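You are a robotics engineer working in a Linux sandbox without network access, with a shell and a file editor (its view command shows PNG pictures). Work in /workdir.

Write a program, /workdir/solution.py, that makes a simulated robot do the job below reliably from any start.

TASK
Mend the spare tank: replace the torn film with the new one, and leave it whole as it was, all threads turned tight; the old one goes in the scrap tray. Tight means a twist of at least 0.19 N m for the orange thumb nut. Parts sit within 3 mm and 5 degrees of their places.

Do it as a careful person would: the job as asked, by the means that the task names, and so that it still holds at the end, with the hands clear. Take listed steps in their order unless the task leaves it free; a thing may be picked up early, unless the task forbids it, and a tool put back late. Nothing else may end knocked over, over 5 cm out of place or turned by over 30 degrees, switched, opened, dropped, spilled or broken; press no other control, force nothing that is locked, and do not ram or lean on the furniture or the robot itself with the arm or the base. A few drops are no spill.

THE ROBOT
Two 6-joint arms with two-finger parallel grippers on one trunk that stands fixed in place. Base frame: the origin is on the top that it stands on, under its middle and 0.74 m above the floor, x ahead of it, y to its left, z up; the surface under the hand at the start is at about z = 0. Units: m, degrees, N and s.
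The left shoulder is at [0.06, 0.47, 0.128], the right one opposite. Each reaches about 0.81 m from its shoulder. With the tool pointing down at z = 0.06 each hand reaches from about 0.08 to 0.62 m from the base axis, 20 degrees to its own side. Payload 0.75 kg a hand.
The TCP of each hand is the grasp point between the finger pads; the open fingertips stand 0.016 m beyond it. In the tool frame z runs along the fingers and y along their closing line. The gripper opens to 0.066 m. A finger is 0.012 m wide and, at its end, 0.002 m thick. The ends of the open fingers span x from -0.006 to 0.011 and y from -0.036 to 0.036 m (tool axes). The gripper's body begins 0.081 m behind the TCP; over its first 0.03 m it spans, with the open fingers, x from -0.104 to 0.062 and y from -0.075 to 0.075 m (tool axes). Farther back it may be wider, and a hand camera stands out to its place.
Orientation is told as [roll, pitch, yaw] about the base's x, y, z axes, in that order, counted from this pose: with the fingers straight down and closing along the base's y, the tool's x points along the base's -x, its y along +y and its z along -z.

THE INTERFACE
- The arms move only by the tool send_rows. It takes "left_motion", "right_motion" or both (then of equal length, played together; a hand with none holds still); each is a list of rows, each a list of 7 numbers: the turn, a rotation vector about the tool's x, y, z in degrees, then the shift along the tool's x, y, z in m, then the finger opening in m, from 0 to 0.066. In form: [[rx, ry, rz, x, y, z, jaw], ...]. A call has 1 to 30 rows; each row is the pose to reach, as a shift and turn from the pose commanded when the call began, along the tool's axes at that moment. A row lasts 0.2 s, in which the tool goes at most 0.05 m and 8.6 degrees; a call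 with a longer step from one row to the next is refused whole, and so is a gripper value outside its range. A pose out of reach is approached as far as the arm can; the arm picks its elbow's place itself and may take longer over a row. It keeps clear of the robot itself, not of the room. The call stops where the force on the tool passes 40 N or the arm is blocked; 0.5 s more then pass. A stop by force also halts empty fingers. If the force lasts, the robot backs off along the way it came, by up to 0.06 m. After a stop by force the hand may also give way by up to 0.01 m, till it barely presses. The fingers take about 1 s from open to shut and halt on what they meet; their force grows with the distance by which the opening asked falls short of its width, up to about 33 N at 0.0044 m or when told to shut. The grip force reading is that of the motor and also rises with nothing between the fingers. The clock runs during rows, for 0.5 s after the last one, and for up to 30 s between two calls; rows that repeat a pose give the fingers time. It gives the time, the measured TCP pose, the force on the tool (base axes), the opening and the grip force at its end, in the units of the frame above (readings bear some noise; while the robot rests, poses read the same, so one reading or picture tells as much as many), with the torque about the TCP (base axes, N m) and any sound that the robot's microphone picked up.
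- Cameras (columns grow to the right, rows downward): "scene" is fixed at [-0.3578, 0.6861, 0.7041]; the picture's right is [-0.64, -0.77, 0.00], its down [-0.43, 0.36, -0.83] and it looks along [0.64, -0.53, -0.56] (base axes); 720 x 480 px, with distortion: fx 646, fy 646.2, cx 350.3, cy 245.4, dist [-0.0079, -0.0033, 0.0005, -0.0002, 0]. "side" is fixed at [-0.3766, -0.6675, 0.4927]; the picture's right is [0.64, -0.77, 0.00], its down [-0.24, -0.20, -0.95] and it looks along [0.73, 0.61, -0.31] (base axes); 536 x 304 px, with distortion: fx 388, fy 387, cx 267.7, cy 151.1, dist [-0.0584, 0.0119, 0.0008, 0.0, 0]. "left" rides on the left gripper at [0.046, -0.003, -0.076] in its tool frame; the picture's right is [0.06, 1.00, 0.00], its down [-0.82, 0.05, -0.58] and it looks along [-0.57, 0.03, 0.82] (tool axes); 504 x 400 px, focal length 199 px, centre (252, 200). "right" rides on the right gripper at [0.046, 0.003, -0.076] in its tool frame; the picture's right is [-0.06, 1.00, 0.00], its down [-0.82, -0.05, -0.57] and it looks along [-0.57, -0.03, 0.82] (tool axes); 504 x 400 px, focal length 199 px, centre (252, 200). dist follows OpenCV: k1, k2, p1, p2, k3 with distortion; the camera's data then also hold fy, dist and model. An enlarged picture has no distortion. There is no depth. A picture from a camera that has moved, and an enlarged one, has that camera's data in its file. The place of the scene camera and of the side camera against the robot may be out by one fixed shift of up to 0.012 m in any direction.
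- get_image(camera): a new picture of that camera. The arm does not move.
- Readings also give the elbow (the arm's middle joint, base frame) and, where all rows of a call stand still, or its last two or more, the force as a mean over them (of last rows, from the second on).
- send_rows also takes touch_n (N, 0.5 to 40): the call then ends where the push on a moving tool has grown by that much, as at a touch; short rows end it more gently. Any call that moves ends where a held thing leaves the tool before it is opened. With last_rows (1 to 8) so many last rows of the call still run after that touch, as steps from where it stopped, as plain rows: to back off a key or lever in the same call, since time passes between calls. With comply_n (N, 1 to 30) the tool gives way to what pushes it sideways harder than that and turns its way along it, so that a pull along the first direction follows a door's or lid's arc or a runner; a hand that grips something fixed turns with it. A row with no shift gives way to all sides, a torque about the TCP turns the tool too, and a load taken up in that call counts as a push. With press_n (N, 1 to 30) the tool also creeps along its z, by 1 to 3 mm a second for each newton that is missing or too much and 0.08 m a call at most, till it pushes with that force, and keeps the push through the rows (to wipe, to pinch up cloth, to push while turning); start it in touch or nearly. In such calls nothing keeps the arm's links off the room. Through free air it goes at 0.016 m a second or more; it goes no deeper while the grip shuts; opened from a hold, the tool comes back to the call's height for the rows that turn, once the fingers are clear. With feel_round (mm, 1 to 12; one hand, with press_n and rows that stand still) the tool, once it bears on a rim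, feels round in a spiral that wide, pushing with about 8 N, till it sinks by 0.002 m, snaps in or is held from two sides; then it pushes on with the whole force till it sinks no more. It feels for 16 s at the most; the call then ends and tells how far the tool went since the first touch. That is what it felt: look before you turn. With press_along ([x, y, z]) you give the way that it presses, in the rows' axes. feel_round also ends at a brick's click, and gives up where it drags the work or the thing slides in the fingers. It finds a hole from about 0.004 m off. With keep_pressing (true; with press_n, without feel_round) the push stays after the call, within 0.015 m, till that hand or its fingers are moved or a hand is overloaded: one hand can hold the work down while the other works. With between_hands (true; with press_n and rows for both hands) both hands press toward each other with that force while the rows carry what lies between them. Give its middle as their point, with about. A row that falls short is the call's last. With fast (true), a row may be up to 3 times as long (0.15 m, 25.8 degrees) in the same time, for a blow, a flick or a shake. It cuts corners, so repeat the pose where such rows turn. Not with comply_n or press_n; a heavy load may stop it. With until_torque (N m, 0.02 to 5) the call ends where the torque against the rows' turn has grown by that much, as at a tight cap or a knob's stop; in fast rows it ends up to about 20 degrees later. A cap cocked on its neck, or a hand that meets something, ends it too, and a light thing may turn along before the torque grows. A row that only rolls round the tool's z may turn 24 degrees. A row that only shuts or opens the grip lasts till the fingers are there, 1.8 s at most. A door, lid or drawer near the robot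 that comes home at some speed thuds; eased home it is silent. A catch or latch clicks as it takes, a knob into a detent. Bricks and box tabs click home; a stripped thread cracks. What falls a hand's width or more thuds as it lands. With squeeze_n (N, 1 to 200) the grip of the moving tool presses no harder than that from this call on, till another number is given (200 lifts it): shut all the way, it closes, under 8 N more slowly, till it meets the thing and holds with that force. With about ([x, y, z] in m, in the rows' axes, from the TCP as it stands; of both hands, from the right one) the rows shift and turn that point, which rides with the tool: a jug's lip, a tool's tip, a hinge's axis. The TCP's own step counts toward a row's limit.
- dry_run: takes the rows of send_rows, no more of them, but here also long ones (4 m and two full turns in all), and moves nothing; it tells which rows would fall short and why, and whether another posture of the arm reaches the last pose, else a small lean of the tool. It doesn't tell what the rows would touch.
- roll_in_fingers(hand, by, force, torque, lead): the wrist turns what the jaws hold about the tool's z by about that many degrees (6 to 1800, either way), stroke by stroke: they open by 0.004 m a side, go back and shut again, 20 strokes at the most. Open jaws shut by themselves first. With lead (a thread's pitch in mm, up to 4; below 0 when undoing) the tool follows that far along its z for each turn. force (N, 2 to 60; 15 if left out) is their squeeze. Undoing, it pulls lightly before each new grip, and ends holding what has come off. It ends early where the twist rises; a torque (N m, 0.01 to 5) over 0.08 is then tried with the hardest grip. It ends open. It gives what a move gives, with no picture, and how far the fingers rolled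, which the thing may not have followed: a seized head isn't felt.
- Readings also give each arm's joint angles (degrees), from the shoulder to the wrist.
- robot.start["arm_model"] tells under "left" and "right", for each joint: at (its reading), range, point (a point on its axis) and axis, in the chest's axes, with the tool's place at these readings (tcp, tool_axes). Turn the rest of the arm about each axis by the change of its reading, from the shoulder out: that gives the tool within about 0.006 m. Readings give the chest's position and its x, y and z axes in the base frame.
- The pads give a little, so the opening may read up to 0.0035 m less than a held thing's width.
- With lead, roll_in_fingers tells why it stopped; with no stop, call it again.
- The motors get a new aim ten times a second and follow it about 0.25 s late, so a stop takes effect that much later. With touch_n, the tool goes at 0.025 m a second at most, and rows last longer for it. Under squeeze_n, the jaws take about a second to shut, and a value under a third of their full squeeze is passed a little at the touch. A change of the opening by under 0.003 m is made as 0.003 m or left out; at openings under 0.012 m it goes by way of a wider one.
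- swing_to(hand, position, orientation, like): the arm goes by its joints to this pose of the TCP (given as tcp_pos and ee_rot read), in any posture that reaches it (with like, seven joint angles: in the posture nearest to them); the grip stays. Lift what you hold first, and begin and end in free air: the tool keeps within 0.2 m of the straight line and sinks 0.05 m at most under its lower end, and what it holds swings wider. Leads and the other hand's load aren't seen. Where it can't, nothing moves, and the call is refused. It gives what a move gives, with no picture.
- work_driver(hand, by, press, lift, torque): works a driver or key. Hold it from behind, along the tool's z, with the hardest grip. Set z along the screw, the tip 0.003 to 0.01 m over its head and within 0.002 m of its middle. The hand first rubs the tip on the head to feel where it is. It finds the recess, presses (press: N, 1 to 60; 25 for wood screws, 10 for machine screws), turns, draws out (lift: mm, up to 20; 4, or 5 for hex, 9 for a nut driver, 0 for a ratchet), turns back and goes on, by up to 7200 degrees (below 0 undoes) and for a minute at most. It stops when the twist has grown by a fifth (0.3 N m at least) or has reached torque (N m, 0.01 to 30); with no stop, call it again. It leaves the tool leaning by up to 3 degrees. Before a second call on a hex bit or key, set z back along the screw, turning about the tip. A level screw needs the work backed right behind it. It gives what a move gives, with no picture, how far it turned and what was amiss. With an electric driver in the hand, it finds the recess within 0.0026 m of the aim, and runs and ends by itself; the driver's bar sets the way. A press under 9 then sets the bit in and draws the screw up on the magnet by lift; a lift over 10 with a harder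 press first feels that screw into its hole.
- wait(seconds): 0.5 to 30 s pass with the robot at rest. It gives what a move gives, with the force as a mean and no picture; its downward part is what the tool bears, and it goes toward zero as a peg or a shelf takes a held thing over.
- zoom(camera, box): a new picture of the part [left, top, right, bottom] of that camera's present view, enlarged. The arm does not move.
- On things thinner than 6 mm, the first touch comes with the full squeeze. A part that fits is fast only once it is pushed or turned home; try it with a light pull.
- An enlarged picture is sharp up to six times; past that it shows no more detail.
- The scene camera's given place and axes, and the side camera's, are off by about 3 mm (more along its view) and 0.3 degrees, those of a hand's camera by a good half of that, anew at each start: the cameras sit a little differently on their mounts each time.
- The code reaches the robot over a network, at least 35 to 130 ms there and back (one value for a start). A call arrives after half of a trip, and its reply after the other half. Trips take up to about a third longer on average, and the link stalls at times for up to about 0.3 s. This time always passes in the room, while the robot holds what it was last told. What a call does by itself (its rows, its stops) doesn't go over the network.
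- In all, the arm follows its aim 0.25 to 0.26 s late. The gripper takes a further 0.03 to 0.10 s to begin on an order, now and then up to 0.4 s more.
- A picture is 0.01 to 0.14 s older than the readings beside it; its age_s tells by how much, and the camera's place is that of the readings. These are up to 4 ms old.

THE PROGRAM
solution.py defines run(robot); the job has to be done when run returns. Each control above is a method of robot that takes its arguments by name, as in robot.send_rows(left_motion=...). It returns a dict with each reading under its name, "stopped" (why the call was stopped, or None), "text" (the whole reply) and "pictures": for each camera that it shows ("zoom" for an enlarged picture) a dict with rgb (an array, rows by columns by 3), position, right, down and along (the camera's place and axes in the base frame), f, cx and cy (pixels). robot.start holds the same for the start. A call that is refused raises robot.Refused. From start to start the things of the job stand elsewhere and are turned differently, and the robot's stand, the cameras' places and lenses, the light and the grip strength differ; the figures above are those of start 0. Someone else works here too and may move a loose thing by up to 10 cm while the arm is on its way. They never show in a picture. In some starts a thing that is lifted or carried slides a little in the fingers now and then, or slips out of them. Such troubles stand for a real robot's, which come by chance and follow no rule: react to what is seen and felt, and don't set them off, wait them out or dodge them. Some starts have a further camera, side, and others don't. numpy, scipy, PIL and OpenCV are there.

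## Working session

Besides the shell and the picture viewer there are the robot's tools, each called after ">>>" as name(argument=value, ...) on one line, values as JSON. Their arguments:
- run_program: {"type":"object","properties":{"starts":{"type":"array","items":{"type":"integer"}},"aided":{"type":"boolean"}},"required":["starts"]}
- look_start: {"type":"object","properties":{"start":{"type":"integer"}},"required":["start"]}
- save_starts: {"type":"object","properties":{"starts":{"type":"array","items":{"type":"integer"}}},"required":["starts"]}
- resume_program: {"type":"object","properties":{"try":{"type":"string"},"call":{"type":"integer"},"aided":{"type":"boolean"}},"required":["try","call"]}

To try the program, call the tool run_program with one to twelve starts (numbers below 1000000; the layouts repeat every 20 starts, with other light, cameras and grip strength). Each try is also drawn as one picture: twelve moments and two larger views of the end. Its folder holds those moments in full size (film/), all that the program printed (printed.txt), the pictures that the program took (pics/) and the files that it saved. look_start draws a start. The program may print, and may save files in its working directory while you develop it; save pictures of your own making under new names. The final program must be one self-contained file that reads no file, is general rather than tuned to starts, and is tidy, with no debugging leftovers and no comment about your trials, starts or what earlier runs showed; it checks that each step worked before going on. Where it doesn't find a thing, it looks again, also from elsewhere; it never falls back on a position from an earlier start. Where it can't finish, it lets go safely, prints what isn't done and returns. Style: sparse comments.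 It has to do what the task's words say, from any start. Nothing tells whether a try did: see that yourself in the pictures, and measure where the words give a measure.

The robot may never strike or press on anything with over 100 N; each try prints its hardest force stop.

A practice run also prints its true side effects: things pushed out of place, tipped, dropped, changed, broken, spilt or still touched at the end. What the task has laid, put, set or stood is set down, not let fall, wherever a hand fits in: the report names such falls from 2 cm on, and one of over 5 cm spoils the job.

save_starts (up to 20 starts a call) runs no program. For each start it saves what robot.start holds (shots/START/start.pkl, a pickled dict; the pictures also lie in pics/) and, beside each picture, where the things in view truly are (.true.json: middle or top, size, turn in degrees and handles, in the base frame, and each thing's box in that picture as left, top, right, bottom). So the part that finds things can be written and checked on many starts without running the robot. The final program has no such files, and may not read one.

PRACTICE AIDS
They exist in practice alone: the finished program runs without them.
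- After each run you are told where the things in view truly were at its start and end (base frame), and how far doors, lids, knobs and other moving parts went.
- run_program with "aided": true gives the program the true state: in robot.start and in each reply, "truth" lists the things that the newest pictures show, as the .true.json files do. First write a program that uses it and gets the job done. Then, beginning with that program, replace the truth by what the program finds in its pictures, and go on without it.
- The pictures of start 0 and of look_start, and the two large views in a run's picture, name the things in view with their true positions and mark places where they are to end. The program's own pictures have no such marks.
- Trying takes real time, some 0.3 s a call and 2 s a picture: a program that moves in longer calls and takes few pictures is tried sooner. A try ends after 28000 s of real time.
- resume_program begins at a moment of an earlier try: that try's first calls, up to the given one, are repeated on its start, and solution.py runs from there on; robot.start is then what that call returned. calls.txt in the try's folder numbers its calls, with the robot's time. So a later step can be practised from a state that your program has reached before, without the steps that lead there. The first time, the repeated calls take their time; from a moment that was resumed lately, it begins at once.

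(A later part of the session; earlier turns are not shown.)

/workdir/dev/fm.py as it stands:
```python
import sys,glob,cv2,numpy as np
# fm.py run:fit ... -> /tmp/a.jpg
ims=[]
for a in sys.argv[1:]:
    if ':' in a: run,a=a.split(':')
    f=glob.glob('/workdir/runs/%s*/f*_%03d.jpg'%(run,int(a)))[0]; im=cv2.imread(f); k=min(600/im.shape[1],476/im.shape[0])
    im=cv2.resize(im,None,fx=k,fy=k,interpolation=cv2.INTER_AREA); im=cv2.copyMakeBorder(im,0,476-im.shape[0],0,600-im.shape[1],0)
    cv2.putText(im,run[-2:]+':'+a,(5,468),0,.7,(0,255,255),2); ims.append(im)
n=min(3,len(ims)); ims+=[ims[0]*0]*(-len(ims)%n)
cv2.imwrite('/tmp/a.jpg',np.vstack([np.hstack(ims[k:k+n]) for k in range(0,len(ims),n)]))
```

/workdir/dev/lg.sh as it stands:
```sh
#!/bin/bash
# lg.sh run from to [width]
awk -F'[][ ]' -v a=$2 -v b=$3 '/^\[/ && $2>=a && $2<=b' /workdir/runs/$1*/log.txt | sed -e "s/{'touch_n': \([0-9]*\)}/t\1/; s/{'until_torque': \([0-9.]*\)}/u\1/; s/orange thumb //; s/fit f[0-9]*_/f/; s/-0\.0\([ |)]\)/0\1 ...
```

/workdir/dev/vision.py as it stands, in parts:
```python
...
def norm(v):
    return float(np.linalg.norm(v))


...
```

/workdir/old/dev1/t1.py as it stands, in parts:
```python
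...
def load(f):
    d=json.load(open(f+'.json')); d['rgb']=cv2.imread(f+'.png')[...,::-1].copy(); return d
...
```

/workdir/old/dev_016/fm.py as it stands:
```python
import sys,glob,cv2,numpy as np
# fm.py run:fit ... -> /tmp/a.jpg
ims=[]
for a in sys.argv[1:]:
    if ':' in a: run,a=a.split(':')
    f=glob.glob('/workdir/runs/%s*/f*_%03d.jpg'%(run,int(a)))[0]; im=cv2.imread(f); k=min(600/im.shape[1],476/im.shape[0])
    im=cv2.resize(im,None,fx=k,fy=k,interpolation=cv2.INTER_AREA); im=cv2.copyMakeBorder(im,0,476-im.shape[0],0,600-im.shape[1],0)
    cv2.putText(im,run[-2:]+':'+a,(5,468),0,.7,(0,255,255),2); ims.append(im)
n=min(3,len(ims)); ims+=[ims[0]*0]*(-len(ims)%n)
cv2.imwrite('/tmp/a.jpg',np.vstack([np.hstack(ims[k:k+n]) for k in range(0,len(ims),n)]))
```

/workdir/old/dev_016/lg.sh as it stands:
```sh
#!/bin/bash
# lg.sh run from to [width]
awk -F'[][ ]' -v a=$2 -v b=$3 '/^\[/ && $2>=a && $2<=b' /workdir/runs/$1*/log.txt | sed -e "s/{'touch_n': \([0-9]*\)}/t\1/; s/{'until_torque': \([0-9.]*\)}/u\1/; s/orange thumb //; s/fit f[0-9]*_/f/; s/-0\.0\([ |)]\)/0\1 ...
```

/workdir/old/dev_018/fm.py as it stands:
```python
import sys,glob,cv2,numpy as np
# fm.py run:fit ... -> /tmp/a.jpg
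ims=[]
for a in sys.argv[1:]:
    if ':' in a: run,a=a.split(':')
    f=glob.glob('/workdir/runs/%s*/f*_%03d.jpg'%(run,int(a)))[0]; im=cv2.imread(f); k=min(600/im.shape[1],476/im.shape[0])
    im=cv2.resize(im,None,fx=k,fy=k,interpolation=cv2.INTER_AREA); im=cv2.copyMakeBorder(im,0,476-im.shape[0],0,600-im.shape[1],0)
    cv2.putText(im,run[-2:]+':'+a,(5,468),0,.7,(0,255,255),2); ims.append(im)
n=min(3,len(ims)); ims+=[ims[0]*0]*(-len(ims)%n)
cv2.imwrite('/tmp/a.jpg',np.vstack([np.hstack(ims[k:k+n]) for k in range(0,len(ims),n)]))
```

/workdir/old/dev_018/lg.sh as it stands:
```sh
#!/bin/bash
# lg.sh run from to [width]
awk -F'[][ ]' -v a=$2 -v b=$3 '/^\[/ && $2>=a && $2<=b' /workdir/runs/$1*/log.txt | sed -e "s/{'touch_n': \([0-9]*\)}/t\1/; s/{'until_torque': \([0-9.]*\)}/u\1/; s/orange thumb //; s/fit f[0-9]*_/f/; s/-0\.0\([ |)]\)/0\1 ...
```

```bash
cd /workdir; python3 dev/fm.py 019_start75:152 349 019_start77:150 502 019_start78:101 255 019_start74:52 239 019_start73:511
```

```text
(no output)
```

View /tmp/a.jpg

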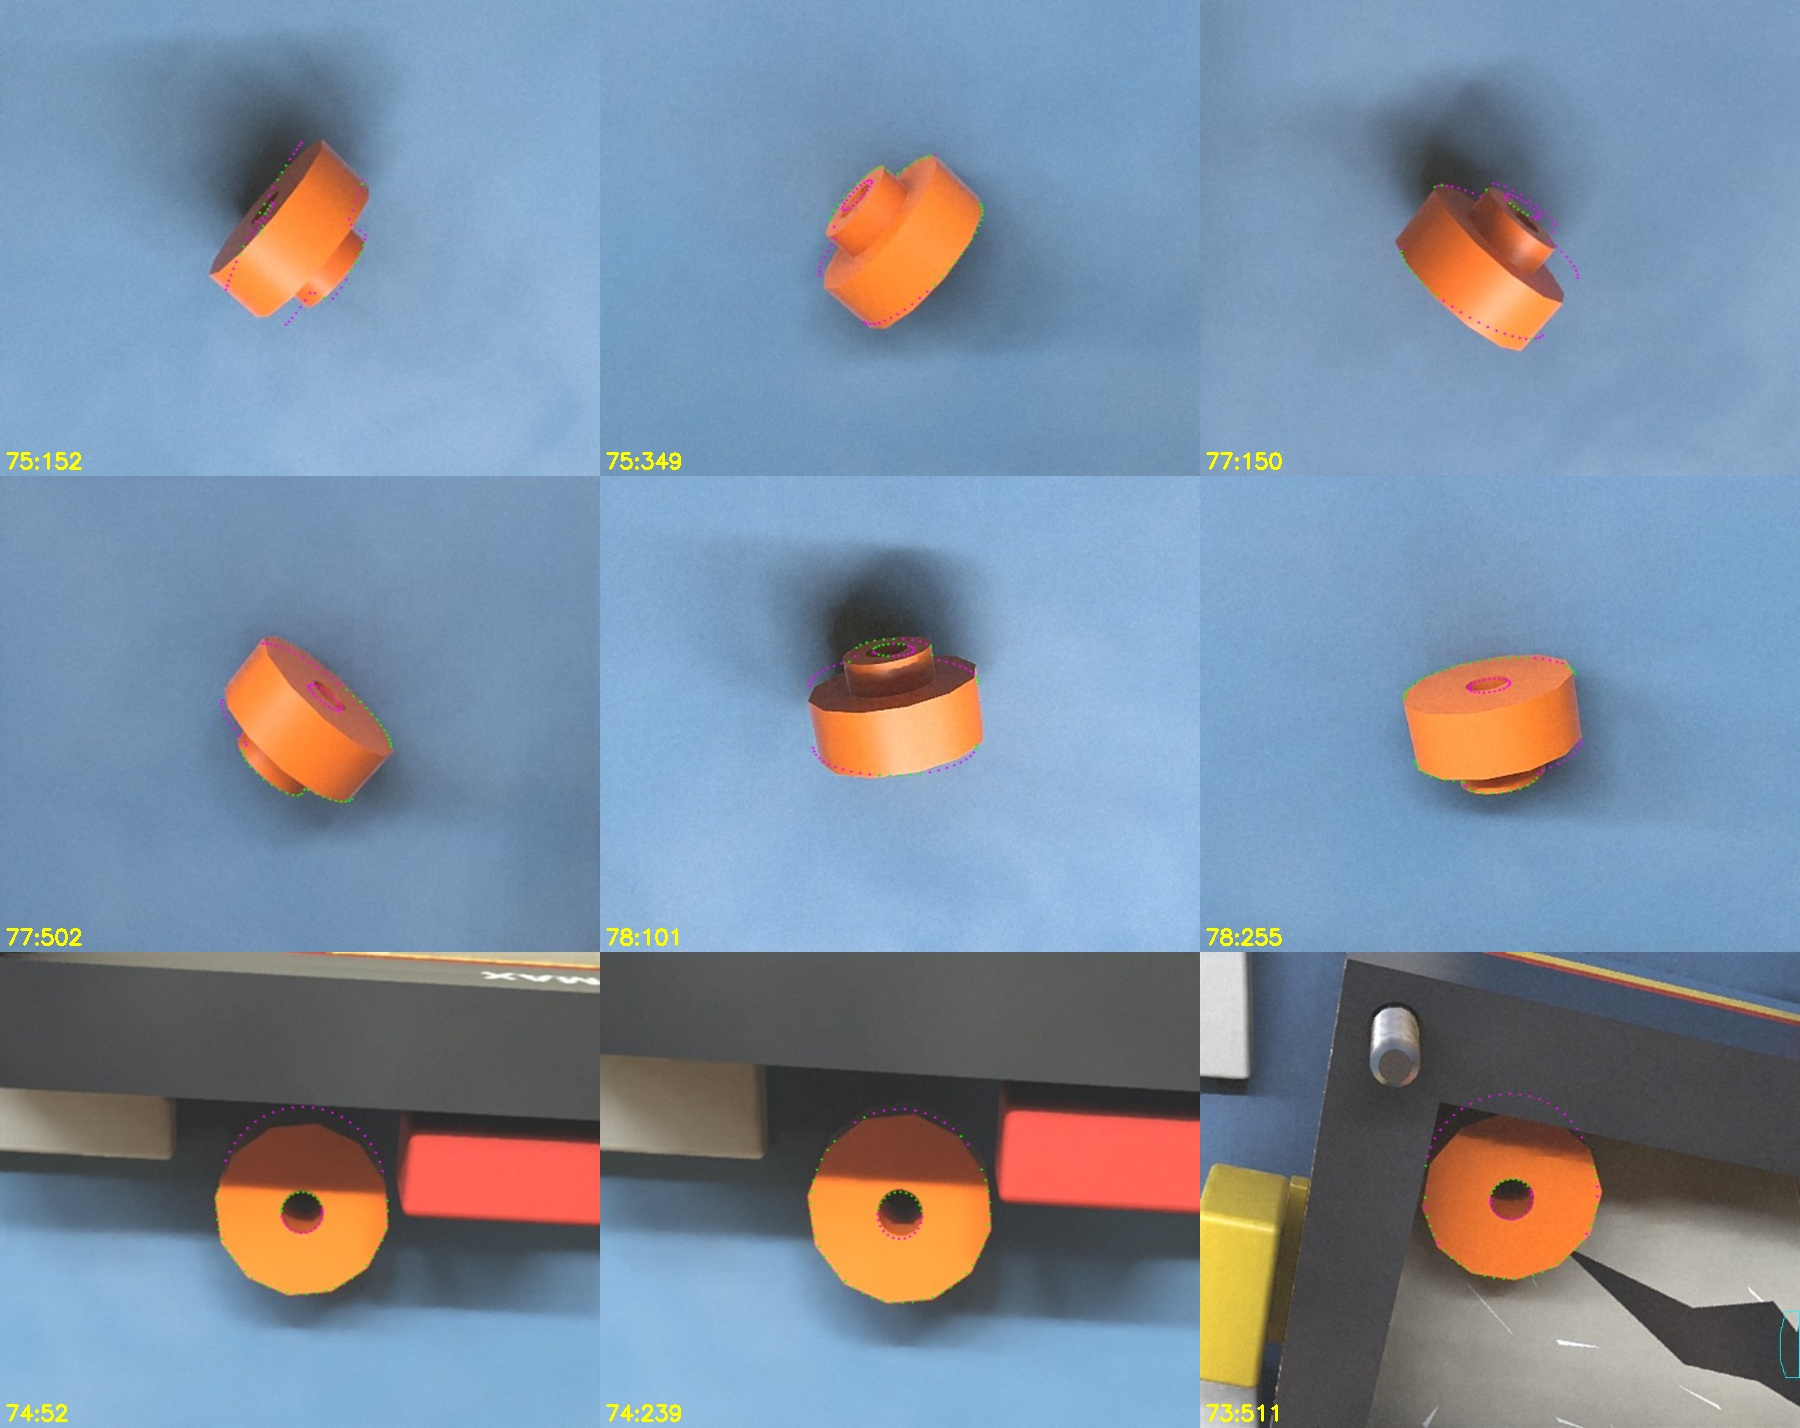

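```bash
cd /workdir; grep "<sight" runs/019_start73/log.txt | awk -F'[][ ]' '$2<=385' | sed -e 's/fit f[0-9]*_/f/; s/<genexpr><sight//; s/torn[^a-z]*//; s/gask[^a-z]*//; s/plat[^a-z]*//' | awk -F'[][ ]' '{a[$2]=$0; if(!($2 in s)){s[$2]=1;o[n++]=$2}} END{for(i=0;i<n;i++)print a[o[i]]}' | cut -c1-210
```

```text
[10 12s] f004  stop 87/100 rim 272/475 nut 80/82 nut 54/80 nut 50/76 nut 75/75 arm [-0.73 -0.62 1.42 -0.16 3.31 2.09]
[12 16s] f006  stop 76/88 rim 175/384 nut 54/55 nut 34/60 nut 54/80 nut 75/75 arm [0.46 -0.27 0.65 -0.05 0.05 0.38]
[25 33s] f038  stop 133/140 rim 252/478 nut 75/75 nut 52/78 nut 38/65 nut 64/82 arm [-1.11 -1.16 5.61 2.02 0.42 -1.01]
[27 36s] f040  stop 59/67 rim 229/391 nut 71/71 nut 66/80 nut 26/31 nut 18/18 arm [-0.59 -0.35 -2.31 -0.17 0.1 -0.24]
[33 53s] f046  stop 60/68 rim 225/322 nut 71/78 nut 50/68 arm [1.31 2.39 0.52 -0.22 0.14 0.03]
[37 58s] f047  stop 58/66 rim 203/282 nut 71/78 nut 25/40 arm [0.08 -0.24 -0.07 0.05 0.04 0.02]
[50 125s] f048  stop 15/24 rim 60/110 nut 69/80 (241.2 39.8 40.1|0.0 0.0 0.0) arm [-0.19 0.25 0.23 -0.06 -0.02 0.2 ]
[54 142s] f049  stop 16/23 rim 64/113 nut 68/80 arm [-0.13 0.1 -0.15 -0.12 -0.04 -0.01]
[57 146s] f050  stop 45/52 rim 226/292 nut 31/36 nut 57/58 (240.3 41.0 53.6|0.2 -0.3 0.1) arm [0.08 -0.2 0.04 -0. -0.1 -0.11]
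[59 148s] f051  stop 45/53 rim 240/301 nut 37/47 nut 57/58 (240.6 40.5 57.4|-0.1 0.1 0.2) arm [-0.11 0.1 0.18 0.05 0.03 -0.03]
[72 168s] f075  stop 94/99 rim 185/535 nut 72/77 (337.7 39.9 35.0|-0.0 -0.0 0.0) nut 25/25 (338.0 191.0 35.0|-0.0 -0.0 0.0) nut 70/82 (241.0 191.0 34.9|0.0 0.0 0.0) nut 48/60 (303.8 113.7 23.8|0.0 0.7 0.0) arm 
[75 173s] f077  stop 44/45 rim 262/615 nut 39/42 nut 12/12 nut 54/64 nut 67/67 (303.3 113.5 24.3|-0.0 0.6 0.0) arm [0.37 0.25 -0.11 0.1 -0.45 0.3 ]
[79 180s] f078  stop 12/32 rim 187/519 nut 31/31 nut 52/62 nut 48/50 (303.6 115.0 43.1|0.7 0.2 0.1) arm [0.05 0.06 -0.24 -0. -0.12 0.13]
[83 190s] f079  stop 70/71 rim 62/168 nut 37/48 (85.2 113.7 84.3|-67.9 46.0 105.3) arm [4.02 2.15 2.31 0.11 -0.01 0.49]
[96 212s] f103  stop 44/102 rim 56/215 nut 1/1 nut 5/77 nut 58/80 (121.0 107.7 0.6|-0.5 -0.4 -180.0) arm [-4.79 0.92 -1.29 0.66 0.72 -1.11]
[98 214s] f105  stop 52/85 rim 23/45 nut 58/79 arm [0.85 0.47 0.92 -0.3 -0. 0.02]
[102 220s] f106  stop 36/61 rim 22/30 nut 58/63 (121.5 107.7 20.5|-0.4 -0.3 179.7) arm [0.2 0.12 -0.1 -0.02 0.02 0.01]
[114 241s] f130  stop 0/10 nut 2/44 nut 57/81 (404.5 291.3 15.1|-0.4 -0.3 -0.0) arm [-0.16 1.95 0.08 0.08 -0.01 0.07]
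[116 243s] f132  nut 55/80 (405.2 292.0 15.0|0.0 -0.5 0.0) arm [-0.09 0.01 -0.43 0.21 -0.1 0. ]
[119 246s] f134  nut 55/80 arm [-0.04 -0.07 0.06 0.11 -0.03 0.01]
[123 252s] f135  nut 42/70 (405.8 292.1 34.9|1.0 -0.8 0.0) arm [0. 0. 0. 0. 0. 0.]
[126 259s] f136  stop 1/104 rim 37/137 nut 1/13 nut 42/69 (387.8 351.4 83.9|-72.1 16.9 5.4) arm [-0.18 0.91 -0.49 0.28 -0.05 -0.1 ]
[139 283s] f160  stop 0/17 rim 12/17 nut 1/58 nut 62/82 (376.4 306.9 14.6|3.0 -89.4 88.7) arm [-0.51 0.86 0.26 0.05 -0.06 0.26]
[141 286s] f162  nut 79/79 (376.5 308.1 14.6|5.0 -89.6 86.5) arm [-0.08 0.02 -0.09 0.13 0.02 0. ]
[145 292s] f163  nut 61/61 (375.6 310.1 33.5|9.8 89.3 101.4) arm [0. 0. 0. 0. 0. 0.]
[148 298s] f164  stop 1/104 rim 32/141 nut 0/5 nut 2/15 nut 49/60 (381.1 346.7 74.8|0.1 -15.3 89.7) arm [0.1 -0.17 0.44 -0.07 -0.16 -0.05]
[162 328s] f188  stop 7/52 rim 28/88 nut 2/48 nut 60/81 (372.3 291.7 0.5|0.5 0.7 0.0) arm [-0.15 1.22 -0.26 0.01 -0.08 -0.35]
[164 331s] f190  stop 0/22 rim 0/5 nut 68/79 (373.0 293.0 0.6|0.5 0.6 0.0) arm [0.12 0.25 0.14 -0.02 -0.01 0.01]
[166 332s] f192  stop 0/22 rim 0/3 nut 69/80 arm [-0.08 0.02 0.06 -0.03 -0.05 -0.01]
[171 340s] f193  stop 0/20 rim 0/10 nut 55/61 (372.0 292.5 20.3|0.5 0.6 -0.6) arm [-0. 0. 0. 0. -0. 0.]
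[184 363s] f217  stop 0/83 rim 87/445 (289.4 116.1 15.0|-0.0 -0.0 -0.2) nut 0/25 nut 0/29 nut 73/83 (244.9 295.8 17.3|8.1 -88.8 -2.5) arm [2.12 4.14 1.28 -0.35 0.18 -0.1 ]
[187 367s] f219  stop 0/46 rim 43/118 nut 70/80 (246.2 295.2 18.7|7.1 -88.9 -0.6) arm [-0.22 0.46 -0.32 0.2 0.27 0.04]
[192 372s] f221  stop 0/44 rim 40/109 nut 72/81 (246.8 295.2 18.9|7.0 -89.0 -0.2) arm [0.1 -0.21 0.16 0.08 0.11 -0.02]
[196 379s] f222  stop 0/47 rim 56/169 nut 0/19 nut 53/61 (248.0 294.3 38.9|-0.8 -89.1 7.5) arm [-0.36 -0.18 -0.11 -0. 0.05 -0.01]
[199 386s] f223  stop 5/37 rim 43/197 nut 2/79 nut 48/61 (205.5 264.9 72.4|0.1 17.2 45.2) arm [-0.05 0.62 0.1 0.02 -0.11 0.14]
[215 414s] f247  stop 5/65 rim 54/217 nut 3/22 nut 7/77 (241.0 191.2 34.9|-0.0 0.0 -0.0) nut 58/81 (238.1 292.2 -0.6|-0.8 1.1 -0.1) arm [-2.01 -0.16 0.61 -0.39 0.07 0.06]
[220 420s] f249  stop 0/58 rim 35/82 nut 2/15 nut 59/79 (239.0 292.9 -0.4|-0.7 1.0 -0.1) arm [-0. 0.27 -0.04 0.03 0.02 0.01]
[225 425s] f251  stop 0/58 rim 35/82 nut 2/17 nut 63/79 arm [-0.05 0.16 -0.09 0.03 -0.04 -0.01]
[230 430s] f253  stop 0/58 rim 35/83 nut 1/17 nut 62/79 arm [0.01 -0.11 0.05 0. -0.02 -0.01]
[239 443s] f254  stop 0/56 rim 36/110 nut 0/5 nut 1/15 nut 44/62 (243.5 292.3 20.0|-0.4 -0.0 -0.1) arm [0.06 0.18 -0.13 0.01 0.03 0.03]
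[252 465s] f278  nut 57/81 (435.0 278.4 13.5|0.5 0.3 180.0) arm [0.31 2.56 -1.07 0.19 -0. 0.15]
[257 470s] f280  nut 79/79 (437.6 280.1 13.5|0.3 0.8 -180.0) arm [0.52 0.3 -0.16 0.11 -0.22 0.04]
[260 473s] f282  nut 79/81 (437.7 280.5 13.4|0.2 1.0 -180.0) arm [-0.03 0.01 -0.16 0.09 -0.15 0.03]
[265 480s] f283  nut 60/69 (439.3 279.5 33.7|0.1 1.6 -179.7) arm [0. 0. 0. 0. 0. 0.]
[268 488s] f284  stop 0/103 rim 36/132 nut 3/13 nut 41/69 (387.0 349.1 84.1|53.2 -60.9 -146.6) arm [0.51 0.63 -0.74 0.33 -0.03 0.31]
[283 521s] f308  stop 12/50 rim 75/104 nut 57/81 (392.9 309.7 12.1|-1.2 89.2 -90.8) arm [2.13 0.45 0.77 -0.39 0.74 -0.32]
[288 527s] f310  stop 10/38 rim 0/8 nut 47/71 (392.8 309.8 12.4|-1.1 89.3 -89.9) arm [1.37 0.26 0.3 0.13 0.23 0.14]
[292 531s] f312  stop 12/37 rim 0/4 nut 48/71 arm [-0.23 0.02 -0.01 -0.02 -0. 0.01]
[296 538s] f313  stop 13/13 nut 18/40 (395.6 310.0 31.9|-13.8 -89.4 -74.7) arm [0.7 -0.37 -0.06 -0. -0.01 0.16]
[299 544s] f315  stop 1/78 rim 18/33 nut 0/18 nut 0/4 nut 28/41 (389.4 344.7 73.9|-0.2 15.6 -90.1) arm [0.18 -0.48 0.44 -0.22 0.12 0.07]
[313 566s] f339  stop 3/60 rim 42/91 nut 1/16 nut 66/81 (382.2 295.7 -0.6|0.4 1.2 180.0) arm [0.42 0.66 0.18 0.23 -0.3 -0.33]
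[318 572s] f341  stop 0/15 nut 66/80 (381.9 297.5 -0.6|0.3 0.9 180.0) arm [0.17 0.19 -0.15 0.06 0.13 0.06]
[323 577s] f343  stop 0/15 nut 65/79 arm [0.09 -0.15 0.05 0.11 0.06 -0. ]
[328 582s] f345  stop 0/16 nut 67/79 (381.8 297.5 -0.6|-0.0 0.8 -180.0) arm [-0.04 -0.09 -0.02 0.06 0.02 0.01]
[333 590s] f346  stop 0/12 rim 1/1 nut 57/62 (384.2 297.8 19.7|0.0 1.3 179.8) arm [0.01 -0.01 0.01 -0. 0. 0. ]
[355 617s] f392  stop 4/94 rim 204/596 nut 5/80 nut 3/74 nut 4/72 nut 65/81 (200.7 315.1 -0.3|1.6 0.7 180.0) arm [3.84 -3.99 0.09 1.22 -0.13 0.26]
[360 624s] f394  stop 0/89 rim 183/699 (289.8 116.3 15.0|-0.0 -0.0 0.1) nut 5/64 nut 3/82 nut 3/77 nut 63/79 (201.8 318.5 -0.7|1.4 0.6 179.9) arm [-0.87 0.13 0.06 -0.32 -0.34 0.37]
[365 630s] f396  stop 1/88 rim 194/707 (290.1 116.4 15.0|-0.0 -0.0 0.4) nut 4/66 nut 4/81 nut 3/77 nut 67/79 (202.3 318.4 -0.8|1.2 0.6 179.9) arm [-0.02 -0.18 0.04 -0.17 -0.02 0.19]
[367 632s] f398  stop 0/90 rim 192/703 nut 4/65 nut 3/82 nut 1/77 nut 69/80 (202.1 318.7 -0.8|1.1 0.5 179.9) arm [-0.15 -0.04 -0.06 0.02 -0.02 0.05]
[372 641s] f399  stop 0/36 rim 175/512 nut 4/61 nut 4/68 nut 2/60 nut 52/62 (204.6 320.1 18.5|0.4 0.4 179.9) arm [0.21 0.48 -0.39 -0.07 -0.04 0.12]
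[375 644s] f400  stop 0/33 rim 82/456 nut 2/87 nut 0/55 nut 6/50 nut 56/62 (205.2 312.8 67.9|-0.9 -0.2 -179.9) arm [-0.25 0.31 0.12 -0.07 -0.01 -0. ]
[382 654s] f402  stop 0/72 rim 159/621 nut 4/73 nut 1/84 nut 5/75 nut 70/79 (205.6 311.8 0.0|0.0 0.0 -180.0) arm [-1.97 -1.09 -0.8 0.06 0.1 -0.29]
[385 658s] f404  stop 0/80 rim 169/592 (289.7 116.4 15.0|-0.0 -0.0 0.4) nut 0/87 nut 6/73 nut 1/67 nut 58/80 (205.3 310.3 0.0|0.0 0.0 180.0) arm [-0.62 -1.24 -0.71 0.56 -0.19 -0.07]
```

```bash
cd /workdir; dev/lg.sh 019_start74 71 120 250 | grep -v "TRUTH\|best_fit\|settle" | cut -c1-220; cat dev/refit.py
```

```text
[71 143s] CARRY nut right 0.951862447923938 (271.2 27.4 18.7|0.1 0.2 -0.1)
[72 147s] send l 14 [199.4 350.2 230.9] [4.0 -3.2 -6.3] F [1.2 -1.7 1.0] Tz 0.03 op 66.0 0.1 travel<park
[73 151s] send r 16 [260.7 37.4 88.8] [0.1 -1.9 1.8] F [-1.5 -4.4 -0.5] Tz 0.02 op 40.0 0 travel<approach
[74 151s] f096 <genexpr><sight stop 73/88 plat 15/17 (196.4 57.0 0|0 0 0.1) torn 22/44 (196.1 56.7 8.0|0.0 0 0) gask 47/53 rim 267/357 nut 61/78 nut 41/80 (273.6 27.8 -0.1|0.1 0.2 -0.1) arm [-0.27 0.4 0.01 0.15 -0.05 -0.
[74 151s] f097 <genexpr><sight stop 73/88 plat 15/17 (196.4 57.0 0|0 0 0.1) torn 22/44 (196.1 56.7 8.0|0.0 0 0) gask 47/53 rim 267/357 nut 61/78 nut 41/80 (273.6 27.8 -0.1|0.1 0.2 -0.1) arm [-0.27 0.39 0.01 0.16 -0.05 -0
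[74 151s] TROUBLE the nut is not where it was
[75 156s] send r 16 [198.8 -337.8 231.2] [-0.3 -2.7 1.7] F [0.4 1.4 1.3] Tz -0.03 op 40.0 0 travel<park
[76 159s] send l 14 [260.5 27.2 216.1] [3.0 -4.1 -6.1] F [-1.2 3.7 -1.1] Tz -0.05 op 66.0 0 travel<go_over
[78 161s] send l 6 [259.4 27.8 115. ] [2.6 -4.4 -5.9] F [0.4 -0.5 0.7] Tz -0.02 op 66.0 0 travel<go_over
[85 165s] send l 6 [261.1 27.5 219. ] [2.9 -4.2 -6.0] F [-1.9 3.8 -1.9] Tz 0.04 op 66.0 0.1 travel<go_over
[87 167s] send l 6 [257.7 28.4 114.7] [2.9 -4.2 -6.3] F [-0.2 -0.4 0.8] Tz -0.04 op 66.0 0.1 travel<go_over
[90 169s] send l 6 [261.7 27.3 219.4] [2.9 -4.3 -5.7] F [-1.1 3.5 -1.0] Tz -0.01 op 66.0 0 travel<go_over
[92 171s] send l 6 [258.3 28.7 114.6] [2.7 -4.3 -5.9] F [0.1 0.1 1.8] Tz -0.04 op 66.0 0.1 travel<go_over
[94 171s] CARRY nut right 0.9510259979502406 (271.7 26.7 19.8|0 -0.5 90.0)
[95 176s] send l 14 [199.9 350.2 230.7] [3.8 -3.5 -5.8] F [0.2 -1.2 1.3] Tz 0.02 op 66.0 0.1 travel<park
[96 180s] send r 19 [261.7 36.6 87.6] [-2.1 -0.6 91.6] F [-1.6 -3.8 -0.3] Tz 0.01 op 40.0 0 travel<approach
[97 180s] f164 <genexpr><sight stop 95/109 plat 7/13 (196.7 56.7 0|0.0 0 0.2) torn 22/66 gask 54/95 rim 334/495 nut 22/25 nut 54/78 nut 59/80 (273.6 28.2 0.1|0.5 0 -0.1) arm [-0.49 0.49 -0.3 0.43 0.31 -0.45]
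[97 180s] f165 <genexpr><sight stop 95/109 plat 7/13 (196.7 56.7 0|0.0 0 0.2) torn 19/62 gask 53/94 rim 333/495 nut 22/25 nut 54/78 nut 61/80 (273.6 28.2 0|0.6 0 -0.1) arm [-0.49 0.49 -0.31 0.43 0.31 -0.45]
[102 187s] f166 <genexpr><sight stop 20/36 plat 7/16 torn 2/38 gask 11/49 rim 247/373 nut 57/81 nut 65/78 arm [-0.02 0.19 -0.08 -0. -0.01 0.15]
[102 187s] f167 <genexpr><sight stop 20/36 plat 7/16 torn 2/38 gask 11/49 rim 247/373 nut 57/81 nut 65/78 arm [-0.02 0.19 -0.08 -0. -0.01 0.15]
[107 192s] f168 <genexpr><sight stop 19/49 plat 8/16 torn 0/23 gask 25/55 rim 192/280 nut 57/81 nut 61/77 (273.9 28.5 -0.2|0.3 0.1 -0.1) arm [-0.74 -0.38 0.43 -0.1 -0.15 -0.03]
[107 192s] f169 <genexpr><sight stop 19/49 plat 8/16 torn 0/23 gask 25/55 rim 191/280 nut 57/81 nut 61/77 (273.9 28.5 -0.2|0.3 0.1 -0.1) arm [-0.74 -0.38 0.43 -0.1 -0.15 -0.03]
[112 198s] f170 <genexpr><sight stop 19/51 plat 12/15 torn 1/27 gask 10/51 rim 209/293 nut 57/81 nut 69/78 arm [0.28 -0.16 0.15 -0.04 -0.05 -0.01]
[112 198s] f171 <genexpr><sight stop 19/51 plat 12/15 torn 1/27 gask 10/51 rim 209/293 nut 57/81 nut 69/78 arm [0.28 -0.16 0.15 -0.04 -0.05 -0.01]
[117 205s] send r 9 t5 [268.4 38.3 42.4] [-2.4 -1.2 91.2] F [0.6 -0.4 -1.1] Tz -0.02 op 39.8 0 STOP row 4 lower<approach
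[118 206s] send r 9 t5 [270. 40.2 39.4] [-2.8 -1.9 91.2] F [0.0 -0.1 0.3] Tz -0.01 op 39.8 0.1 STOP row 5 lower<approach
[119 208s] send r 8 t5 [270.7 39.6 39.6] [-2.5 -1.7 91.0] F [-1.8 -3.9 -0.2] Tz 0.02 op 40.0 0.1 STOP row 6 lower<approach
[119 208s] TROUBLE the fingers do not get round the nut
[120 210s] send r 6 [271.5 42.3 95.1] [-2.4 -1.5 91.7] F [0.3 -0.5 -0.5] Tz -0.03 op 40.0 0.1 rise<let_go
exec(open('/workdir/dev/tools.py').read())
def records(run):
    R = Run(run)
    for r in pickle.load(open('/workdir/runs/%s/fits.pkl' % run, 'rb')):
        if r['who'] == 'sight': yield R, r
def true_of(R, call, name):
    for _, _, o in R.log[:call][::-1]:
        ts = [t for t in o.get('truth') or [] if name in t['name']]
        if ts: return ts
def rebuild(R, r):
    o = R.log[r['call'] - 1][2]; p = list(o['pictures'].values())[0]
    v = View(dict(p, rgb=cv2.imdecode(p['rgb'], 1))); v.eye, v.axes, v.hidden = r['eye'], r['axes'], cv2.imdecode(r['hidden'], 0)
    arm = Cam(r['arm'][0], [1] * 6); arm.cov = r['arm'][1]; parts = []
    for name, shape, T, cov, held in r['parts']:
        p = Part(name, globals()[shape], T); p.cov = cov; parts.append(p)
        if held: arm.held = p
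    return v, parts, arm
def refit(R, r):
    v, parts, arm = rebuild(R, r); first = {}
    for k in r['first']:
        mover = (parts + [arm])[k]; sought = [mover] if mover is not arm else [p for p in parts if p is not arm.held]
        d = np.sqrt(np.diag(arm.cov + sought[0].cov)); span = min(0.045, 2.5 * np.hypot(d[:2].max() / 1000, np.radians(d[3:5].max()) * norm(v.eye - sought[0].T[:3, 3])))
        first = {mover: search(v, parts, sought, span, max(0.002, span / 12), np.arange(-3, 4) * min(3.0, d[5]))}
    return Fit([v], parts, r['reaches'], arm, first), v, parts, arm
def show(fit, v, s=1.5):
    return draw(v, [Part('', p.shape, fit.apparent(i) @ p.T) for i, p in enumerate(fit.parts)], s)
if __name__ == '__main__':
    ims = []
    for run in ['015_start40', '015_start46', '015_start53', '015_start59']:
        for R, r in records(run):
            names = [p[0] for p in r['parts']]
            if 'rim' not in names: continue
            i = names.index('rim')
            if r['expected'][i] < 170 or names.count('nut') > 2: continue
            fit, v, parts, arm = refit(R, r)
            t = true_of(R, r['call'], 'rim')[0]; off = parts[0].T[:3, 3] - np.r_[truths(int(run.split('start')[1]) % 20)['steel bottom plate']['centre'][:2], 0]
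            T = fit.motion(i) @ parts[i].T
            print(run[-2:], r['call'], 'H' if r['parts'][i][4] else ' ', '%d/%d -> %d/%d' % (r['matched'][i], r['expected'][i], fit.matched[i], fit.expected[i]), 'err', ((apply(T, (0, 0, .01)) - off - t['centre']) * 1000).round(1), 'tilt %.1f' % tilt_of(T), t['tilt'])
            if r['parts'][i][4] or parts[i].T[2, 3] < 0.01: ims.append(show(fit, v, 1))
    ims = ims[:12]; ims += [ims[0] * 0] * (12 - len(ims))
    cv2.imwrite('/tmp/a.jpg', np.vstack([np.hstack(ims[k:k + 4]) for k in (0, 4, 8)]))
```

```bash
cd /workdir; cat > dev/t18.py <<'EOF'
import pickle,glob,sys,numpy as np
np.set_printoptions(linewidth=200)
rows=[]
for d in sorted(glob.glob('/workdir/runs/%s*'%sys.argv[1])):
    best={}
    for r in pickle.load(open(d+'/fits.pkl','rb')):
        if r['who'] in('<genexpr>','sight') and r['arm'] is not None:
            if r['call'] not in best or r['matched'].sum()>best[r['call']]['matched'].sum(): best[r['call']]=r
    for c,r in best.items():
        S=r['parts'][0][2]
        tank=[i for i,p in enumerate(r['parts']) if not p[4] and np.linalg.norm((p[2]-S)[:2,3])<0.1 and (p[1]!='NUT' or p[2][2,3]>0.03)]
        lm=[i for i in tank if r['parts'][i][1]!='RIM']
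        rows.append((int(d.split('start')[1]),c,r['matched'][lm].sum(),r['expected'][lm].sum(),r['matched'][tank].sum(),r['expected'][tank].sum(),np.linalg.norm((r['arm'][0]-S)[:2,3])*1000))
a=np.array(rows)
for name,m in(('near',a[:,6]<115),('far',a[:,6]>=115)):
    b=a[m]; print(name,len(b))
    for lo,hi in((0,10),(10,25),(25,50),(50,100),(100,200),(200,9999)):
        k=(b[:,3]>=lo)&(b[:,3]<hi); print(' landmarks',lo,hi,np.histogram(b[k,2]/np.maximum(1,b[k,3]),np.arange(0,1.01,.1))[0], 'all',np.histogram(b[k,4]/np.maximum(1,b[k,5]),np.arange(0,1.01,.1))[0])
b=a[a[:,6]<115]; print(b[b[:,4]<0.4*b[:,5]].astype(int)[:40])
EOF
python3 dev/t18.py 018
```

```text
near 1375
 landmarks 0 10 [0 0 0 0 0 0 0 0 0 0] all [0 0 0 0 0 0 0 0 0 0]
 landmarks 10 25 [0 0 0 0 0 0 0 0 0 0] all [0 0 0 0 0 0 0 0 0 0]
 landmarks 25 50 [0 0 0 0 0 0 0 0 0 0] all [0 0 0 0 0 0 0 0 0 0]
 landmarks 50 100 [ 0  0  1  1  4  6  8 19 20 14] all [ 0  0  0  0  2  3 21 22 15 10]
 landmarks 100 200 [  0   3  25  36  84  96 141 138 112  62] all [  0   0   9  30  71 135 187 148  85  32]
 landmarks 200 9999 [  0   0   2  19  22  59 125 167 133  78] all [  0   0   1   7  21  99 172 178  82  45]
far 469
 landmarks 0 10 [106   0   0   0   0   1   0   1   1   2] all [106   0   0   0   0   1   0   1   1   2]
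 landmarks 10 25 [0 1 2 3 1 0 0 0 1 6] all [0 1 2 3 1 0 0 0 1 6]
 landmarks 25 50 [0 2 2 2 2 2 4 2 3 9] all [0 2 2 1 3 3 3 2 3 9]
 landmarks 50 100 [0 0 1 4 5 8 9 2 5 0] all [ 0  0  1  4  4  8 10  2  5  0]
 landmarks 100 200 [ 0  0  2  7 10 13 23 13  3  1] all [ 0  0  3  4  4 11 27 18  4  1]
 landmarks 200 9999 [ 4  1  0  4  7 36 57 63 35  3] all [ 0  5  0  0  9 40 71 53 31  1]
[[ 61 161  68 192  68 192  55]
 [ 61 163  68 191  68 191  55]
 [ 61 165  42 165  42 165  55]
 [ 61 167  44 141  44 141  54]
 [ 62 294  59 153  59 153  95]
 [ 62 295  57 153  57 153  95]
 [ 63 174  44 171  44 171  55]
 [ 63 176  54 169  54 169  55]
 [ 63 346  45 142  45 142  55]
 [ 63 348  53 169  53 169  55]
 [ 64 163  77 216  77 216  55]
 [ 64 165  74 204  74 204  55]
 [ 64 167  44 182  44 182  56]
 [ 64 169  39 144  39 144  55]
 [ 64 278  79 234  79 234  94]
 [ 64 279  73 209  73 209  96]
 [ 65 283  72 223  72 223  94]
 [ 65 284  72 223  72 223  95]
 [ 65 640  81 179  99 285  89]
 [ 66 190  60 198  60 198  55]
 [ 66 192  53 191  53 191  54]
 [ 66 194  40 179  40 179  55]
 [ 66 196  73 191  73 191  55]
 [ 66 277  58 192  58 192  94]
 [ 66 278  60 192  60 192  92]
 [ 66 356  44 171  44 171  55]
 [ 66 358  65 201  65 201  55]
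 [ 66 494  65 135  78 212  89]
 [ 68 277  76 192  76 192  94]
 [ 68 584  55 141 127 319  87]
 [ 68 688  31 109 100 251  88]
 [ 68 707  33 129 102 272  91]
 [ 69 187  62 177  62 177  55]
 [ 69 189  49 144  49 144  55]
 [ 69 709  56 191 101 260  90]
 [ 69 714  55 192 102 261  89]
 [ 69 716  58 189 101 256  90]
 [ 70 183  69 185  69 185  56]
 [ 70 185  53 164  53 164  56]
 [ 70 269  60 203  60 203  95]]
```

```bash
cd /workdir; grep -A22 "GAVE UP" runs/019_start76/log.txt | cut -c1-150 | head -40; dev/lg.sh 019_start76 101 136 200 | grep -v "TRUTH\|best_fit" | tail -22
```

```text
[136 278s] GAVE UP Traceback (most recent call last):
 File "solution.py" line 1614 in run
 step()
 ~~~~^^
 File "solution.py" line 1651 in off
 self.bring(nut self.table None self.set_down [self.nearest(self.plate.T @ flat(*STUDS[k]))])
 ~~~~~~~~~~^^^^^^^^^^^^^^^^^^^^^^^^^^^^^^^^^^^^^^^^^^^^^^^^^^^^^^^^^^^^^^^^^^^^^^^^^^^^^^^^^^^^^^
 File "solution.py" line 1417 in bring
 self.recover(part)
 ~~~~~~~~~~~~^^^^^^
 File "solution.py" line 1443 in recover
 self.find(part)
 ~~~~~~~~~^^^^^^
 File "solution.py" line 1106 in find
 if self.confirm(part T):
 ~~~~~~~~~~~~^^^^^^^^^
 File "solution.py" line 1130 in confirm
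 arm = self.go_over(T height)
 File "solution.py" line 1120 in go_over
 self.travel(arm goal None if load else WIDE)
 ~~~~~~~~~~~^^^^^^^^^^^^^^^^^^^^^^^^^^^^^^^^^^^
 File "solution.py" line 957 in travel
 raise Failure(f'the {arm.side} arm has no clear way')
[101 214s] TROUBLE the nut slipped out of the fingers
[102 215s] send r 2 [77.5 -67.8 96.1] [0.8 -0.7 -32.8] F [-0.5 -2.7 -0.4] Tz 0.02 op 28.1 0 grip<let_go
[103 218s] send r 8 [64. -67.7 219.5] [0.9 -0.6 -2.6] F [-0.2 0.6 -0.9] Tz -0.02 op 65.9 0 travel<go_over
[105 220s] send r 6 [21.7 -25.3 287.3] [0.6 -1.3 3.1] F [0.1 -3.5 -2.5] Tz -0.03 op 65.9 0 travel<go_over
[111 223s] send r 5 [16.9 -32.9 220.2] [0.8 -1.1 3.1] F [-0.2 4.1 0.9] Tz 0.01 op 65.9 0.1 travel<go_over
[113 227s] send r 15 [210.9 -346.8 229.8] [0.6 -1.3 3.2] F [1.2 1.4 0.1] Tz -0.03 op 65.9 0.1 travel<park
[114 230s] send l 11 [435.2 244.3 221.8] [-3.8 -1.1 -1.2] F [-2.7 1.6 -0.8] Tz 0.03 op 65.9 0 travel<go_over
[116 233s] send l 11 [200.7 351. 233.3] [-4.0 -1.2 -1.6] F [1.5 0.3 1.3] Tz -0.06 op 65.9 0 travel<park
[117 237s] send r 19 [66.8 -227.4 285.2] [-1.0 0.3 92.8] F [0.6 -2.5 -1.3] Tz -0.04 op 65.9 0.1 travel<lookouts
[119 242s] send r 19 [26.2 -32.8 218. ] [0.6 -1.0 3.6] F [0.6 -2.8 -1.6] Tz 0.04 op 65.9 0.1 travel<go_over
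[121 245s] send r 11 [207.4 -192.2 288.8] [0.5 -1.4 3.6] F [-0.4 0.2 -1.1] Tz -0.02 op 65.9 0.1 travel<lookouts
[123 250s] send r 19 [307.9 -690.2 216.2] [-0.6 0.7 3.0] F [-1.8 0.9 -2.3] Tz -0.04 op 65.9 0 travel<go_over
[125 254s] send r 14 [212.4 -346.5 227.1] [-0.4 -1.2 3.1] F [-0.8 -0.8 -1.2] Tz 0.04 op 65.9 0.1 travel<park
[126 256s] send l 8 [199.6 197.9 287.1] [-3.5 1.2 -1.8] F [-0.1 2.2 -0.9] Tz -0.04 op 65.9 0 travel<lookouts
[128 258s] send l 8 [199.3 352.5 236.1] [-4.1 -0.6 -1.1] F [0.6 -2.0 0.5] Tz 0.04 op 65.9 0.1 travel<park
[129 261s] send r 10 [372.9 -196.4 291.2] [0.2 -1.4 3.0] F [-1.2 -2.0 -2.5] Tz 0.02 op 65.9 0 travel<lookouts
[131 266s] send r 18 [407.6 -654.6 218.4] [-1.3 -0.1 3.3] F [-2.4 0.9 -2.0] Tz -0.04 op 65.9 0 travel<go_over
[133 269s] send r 14 [214.6 -345.9 234.4] [0.3 -1.7 3.4] F [0.5 -0.7 0.3] Tz 0 op 65.9 0 travel<park
[134 274s] send l 19 [60.3 237.2 288.4] [-2.6 -2.2 -91.4] F [0.2 1.0 -0.4] Tz 0.03 op 65.9 0 travel<lookouts
[136 278s] send l 19 [199.6 347.9 230.3] [-3.3 -0.1 -1.7] F [-0.2 -0.8 0.8] Tz 0.03 op 65.9 0.1 travel<park
[136 278s] GAVE UP Traceback (most recent call last):
[136 278s] real time 339 cpu 26
```

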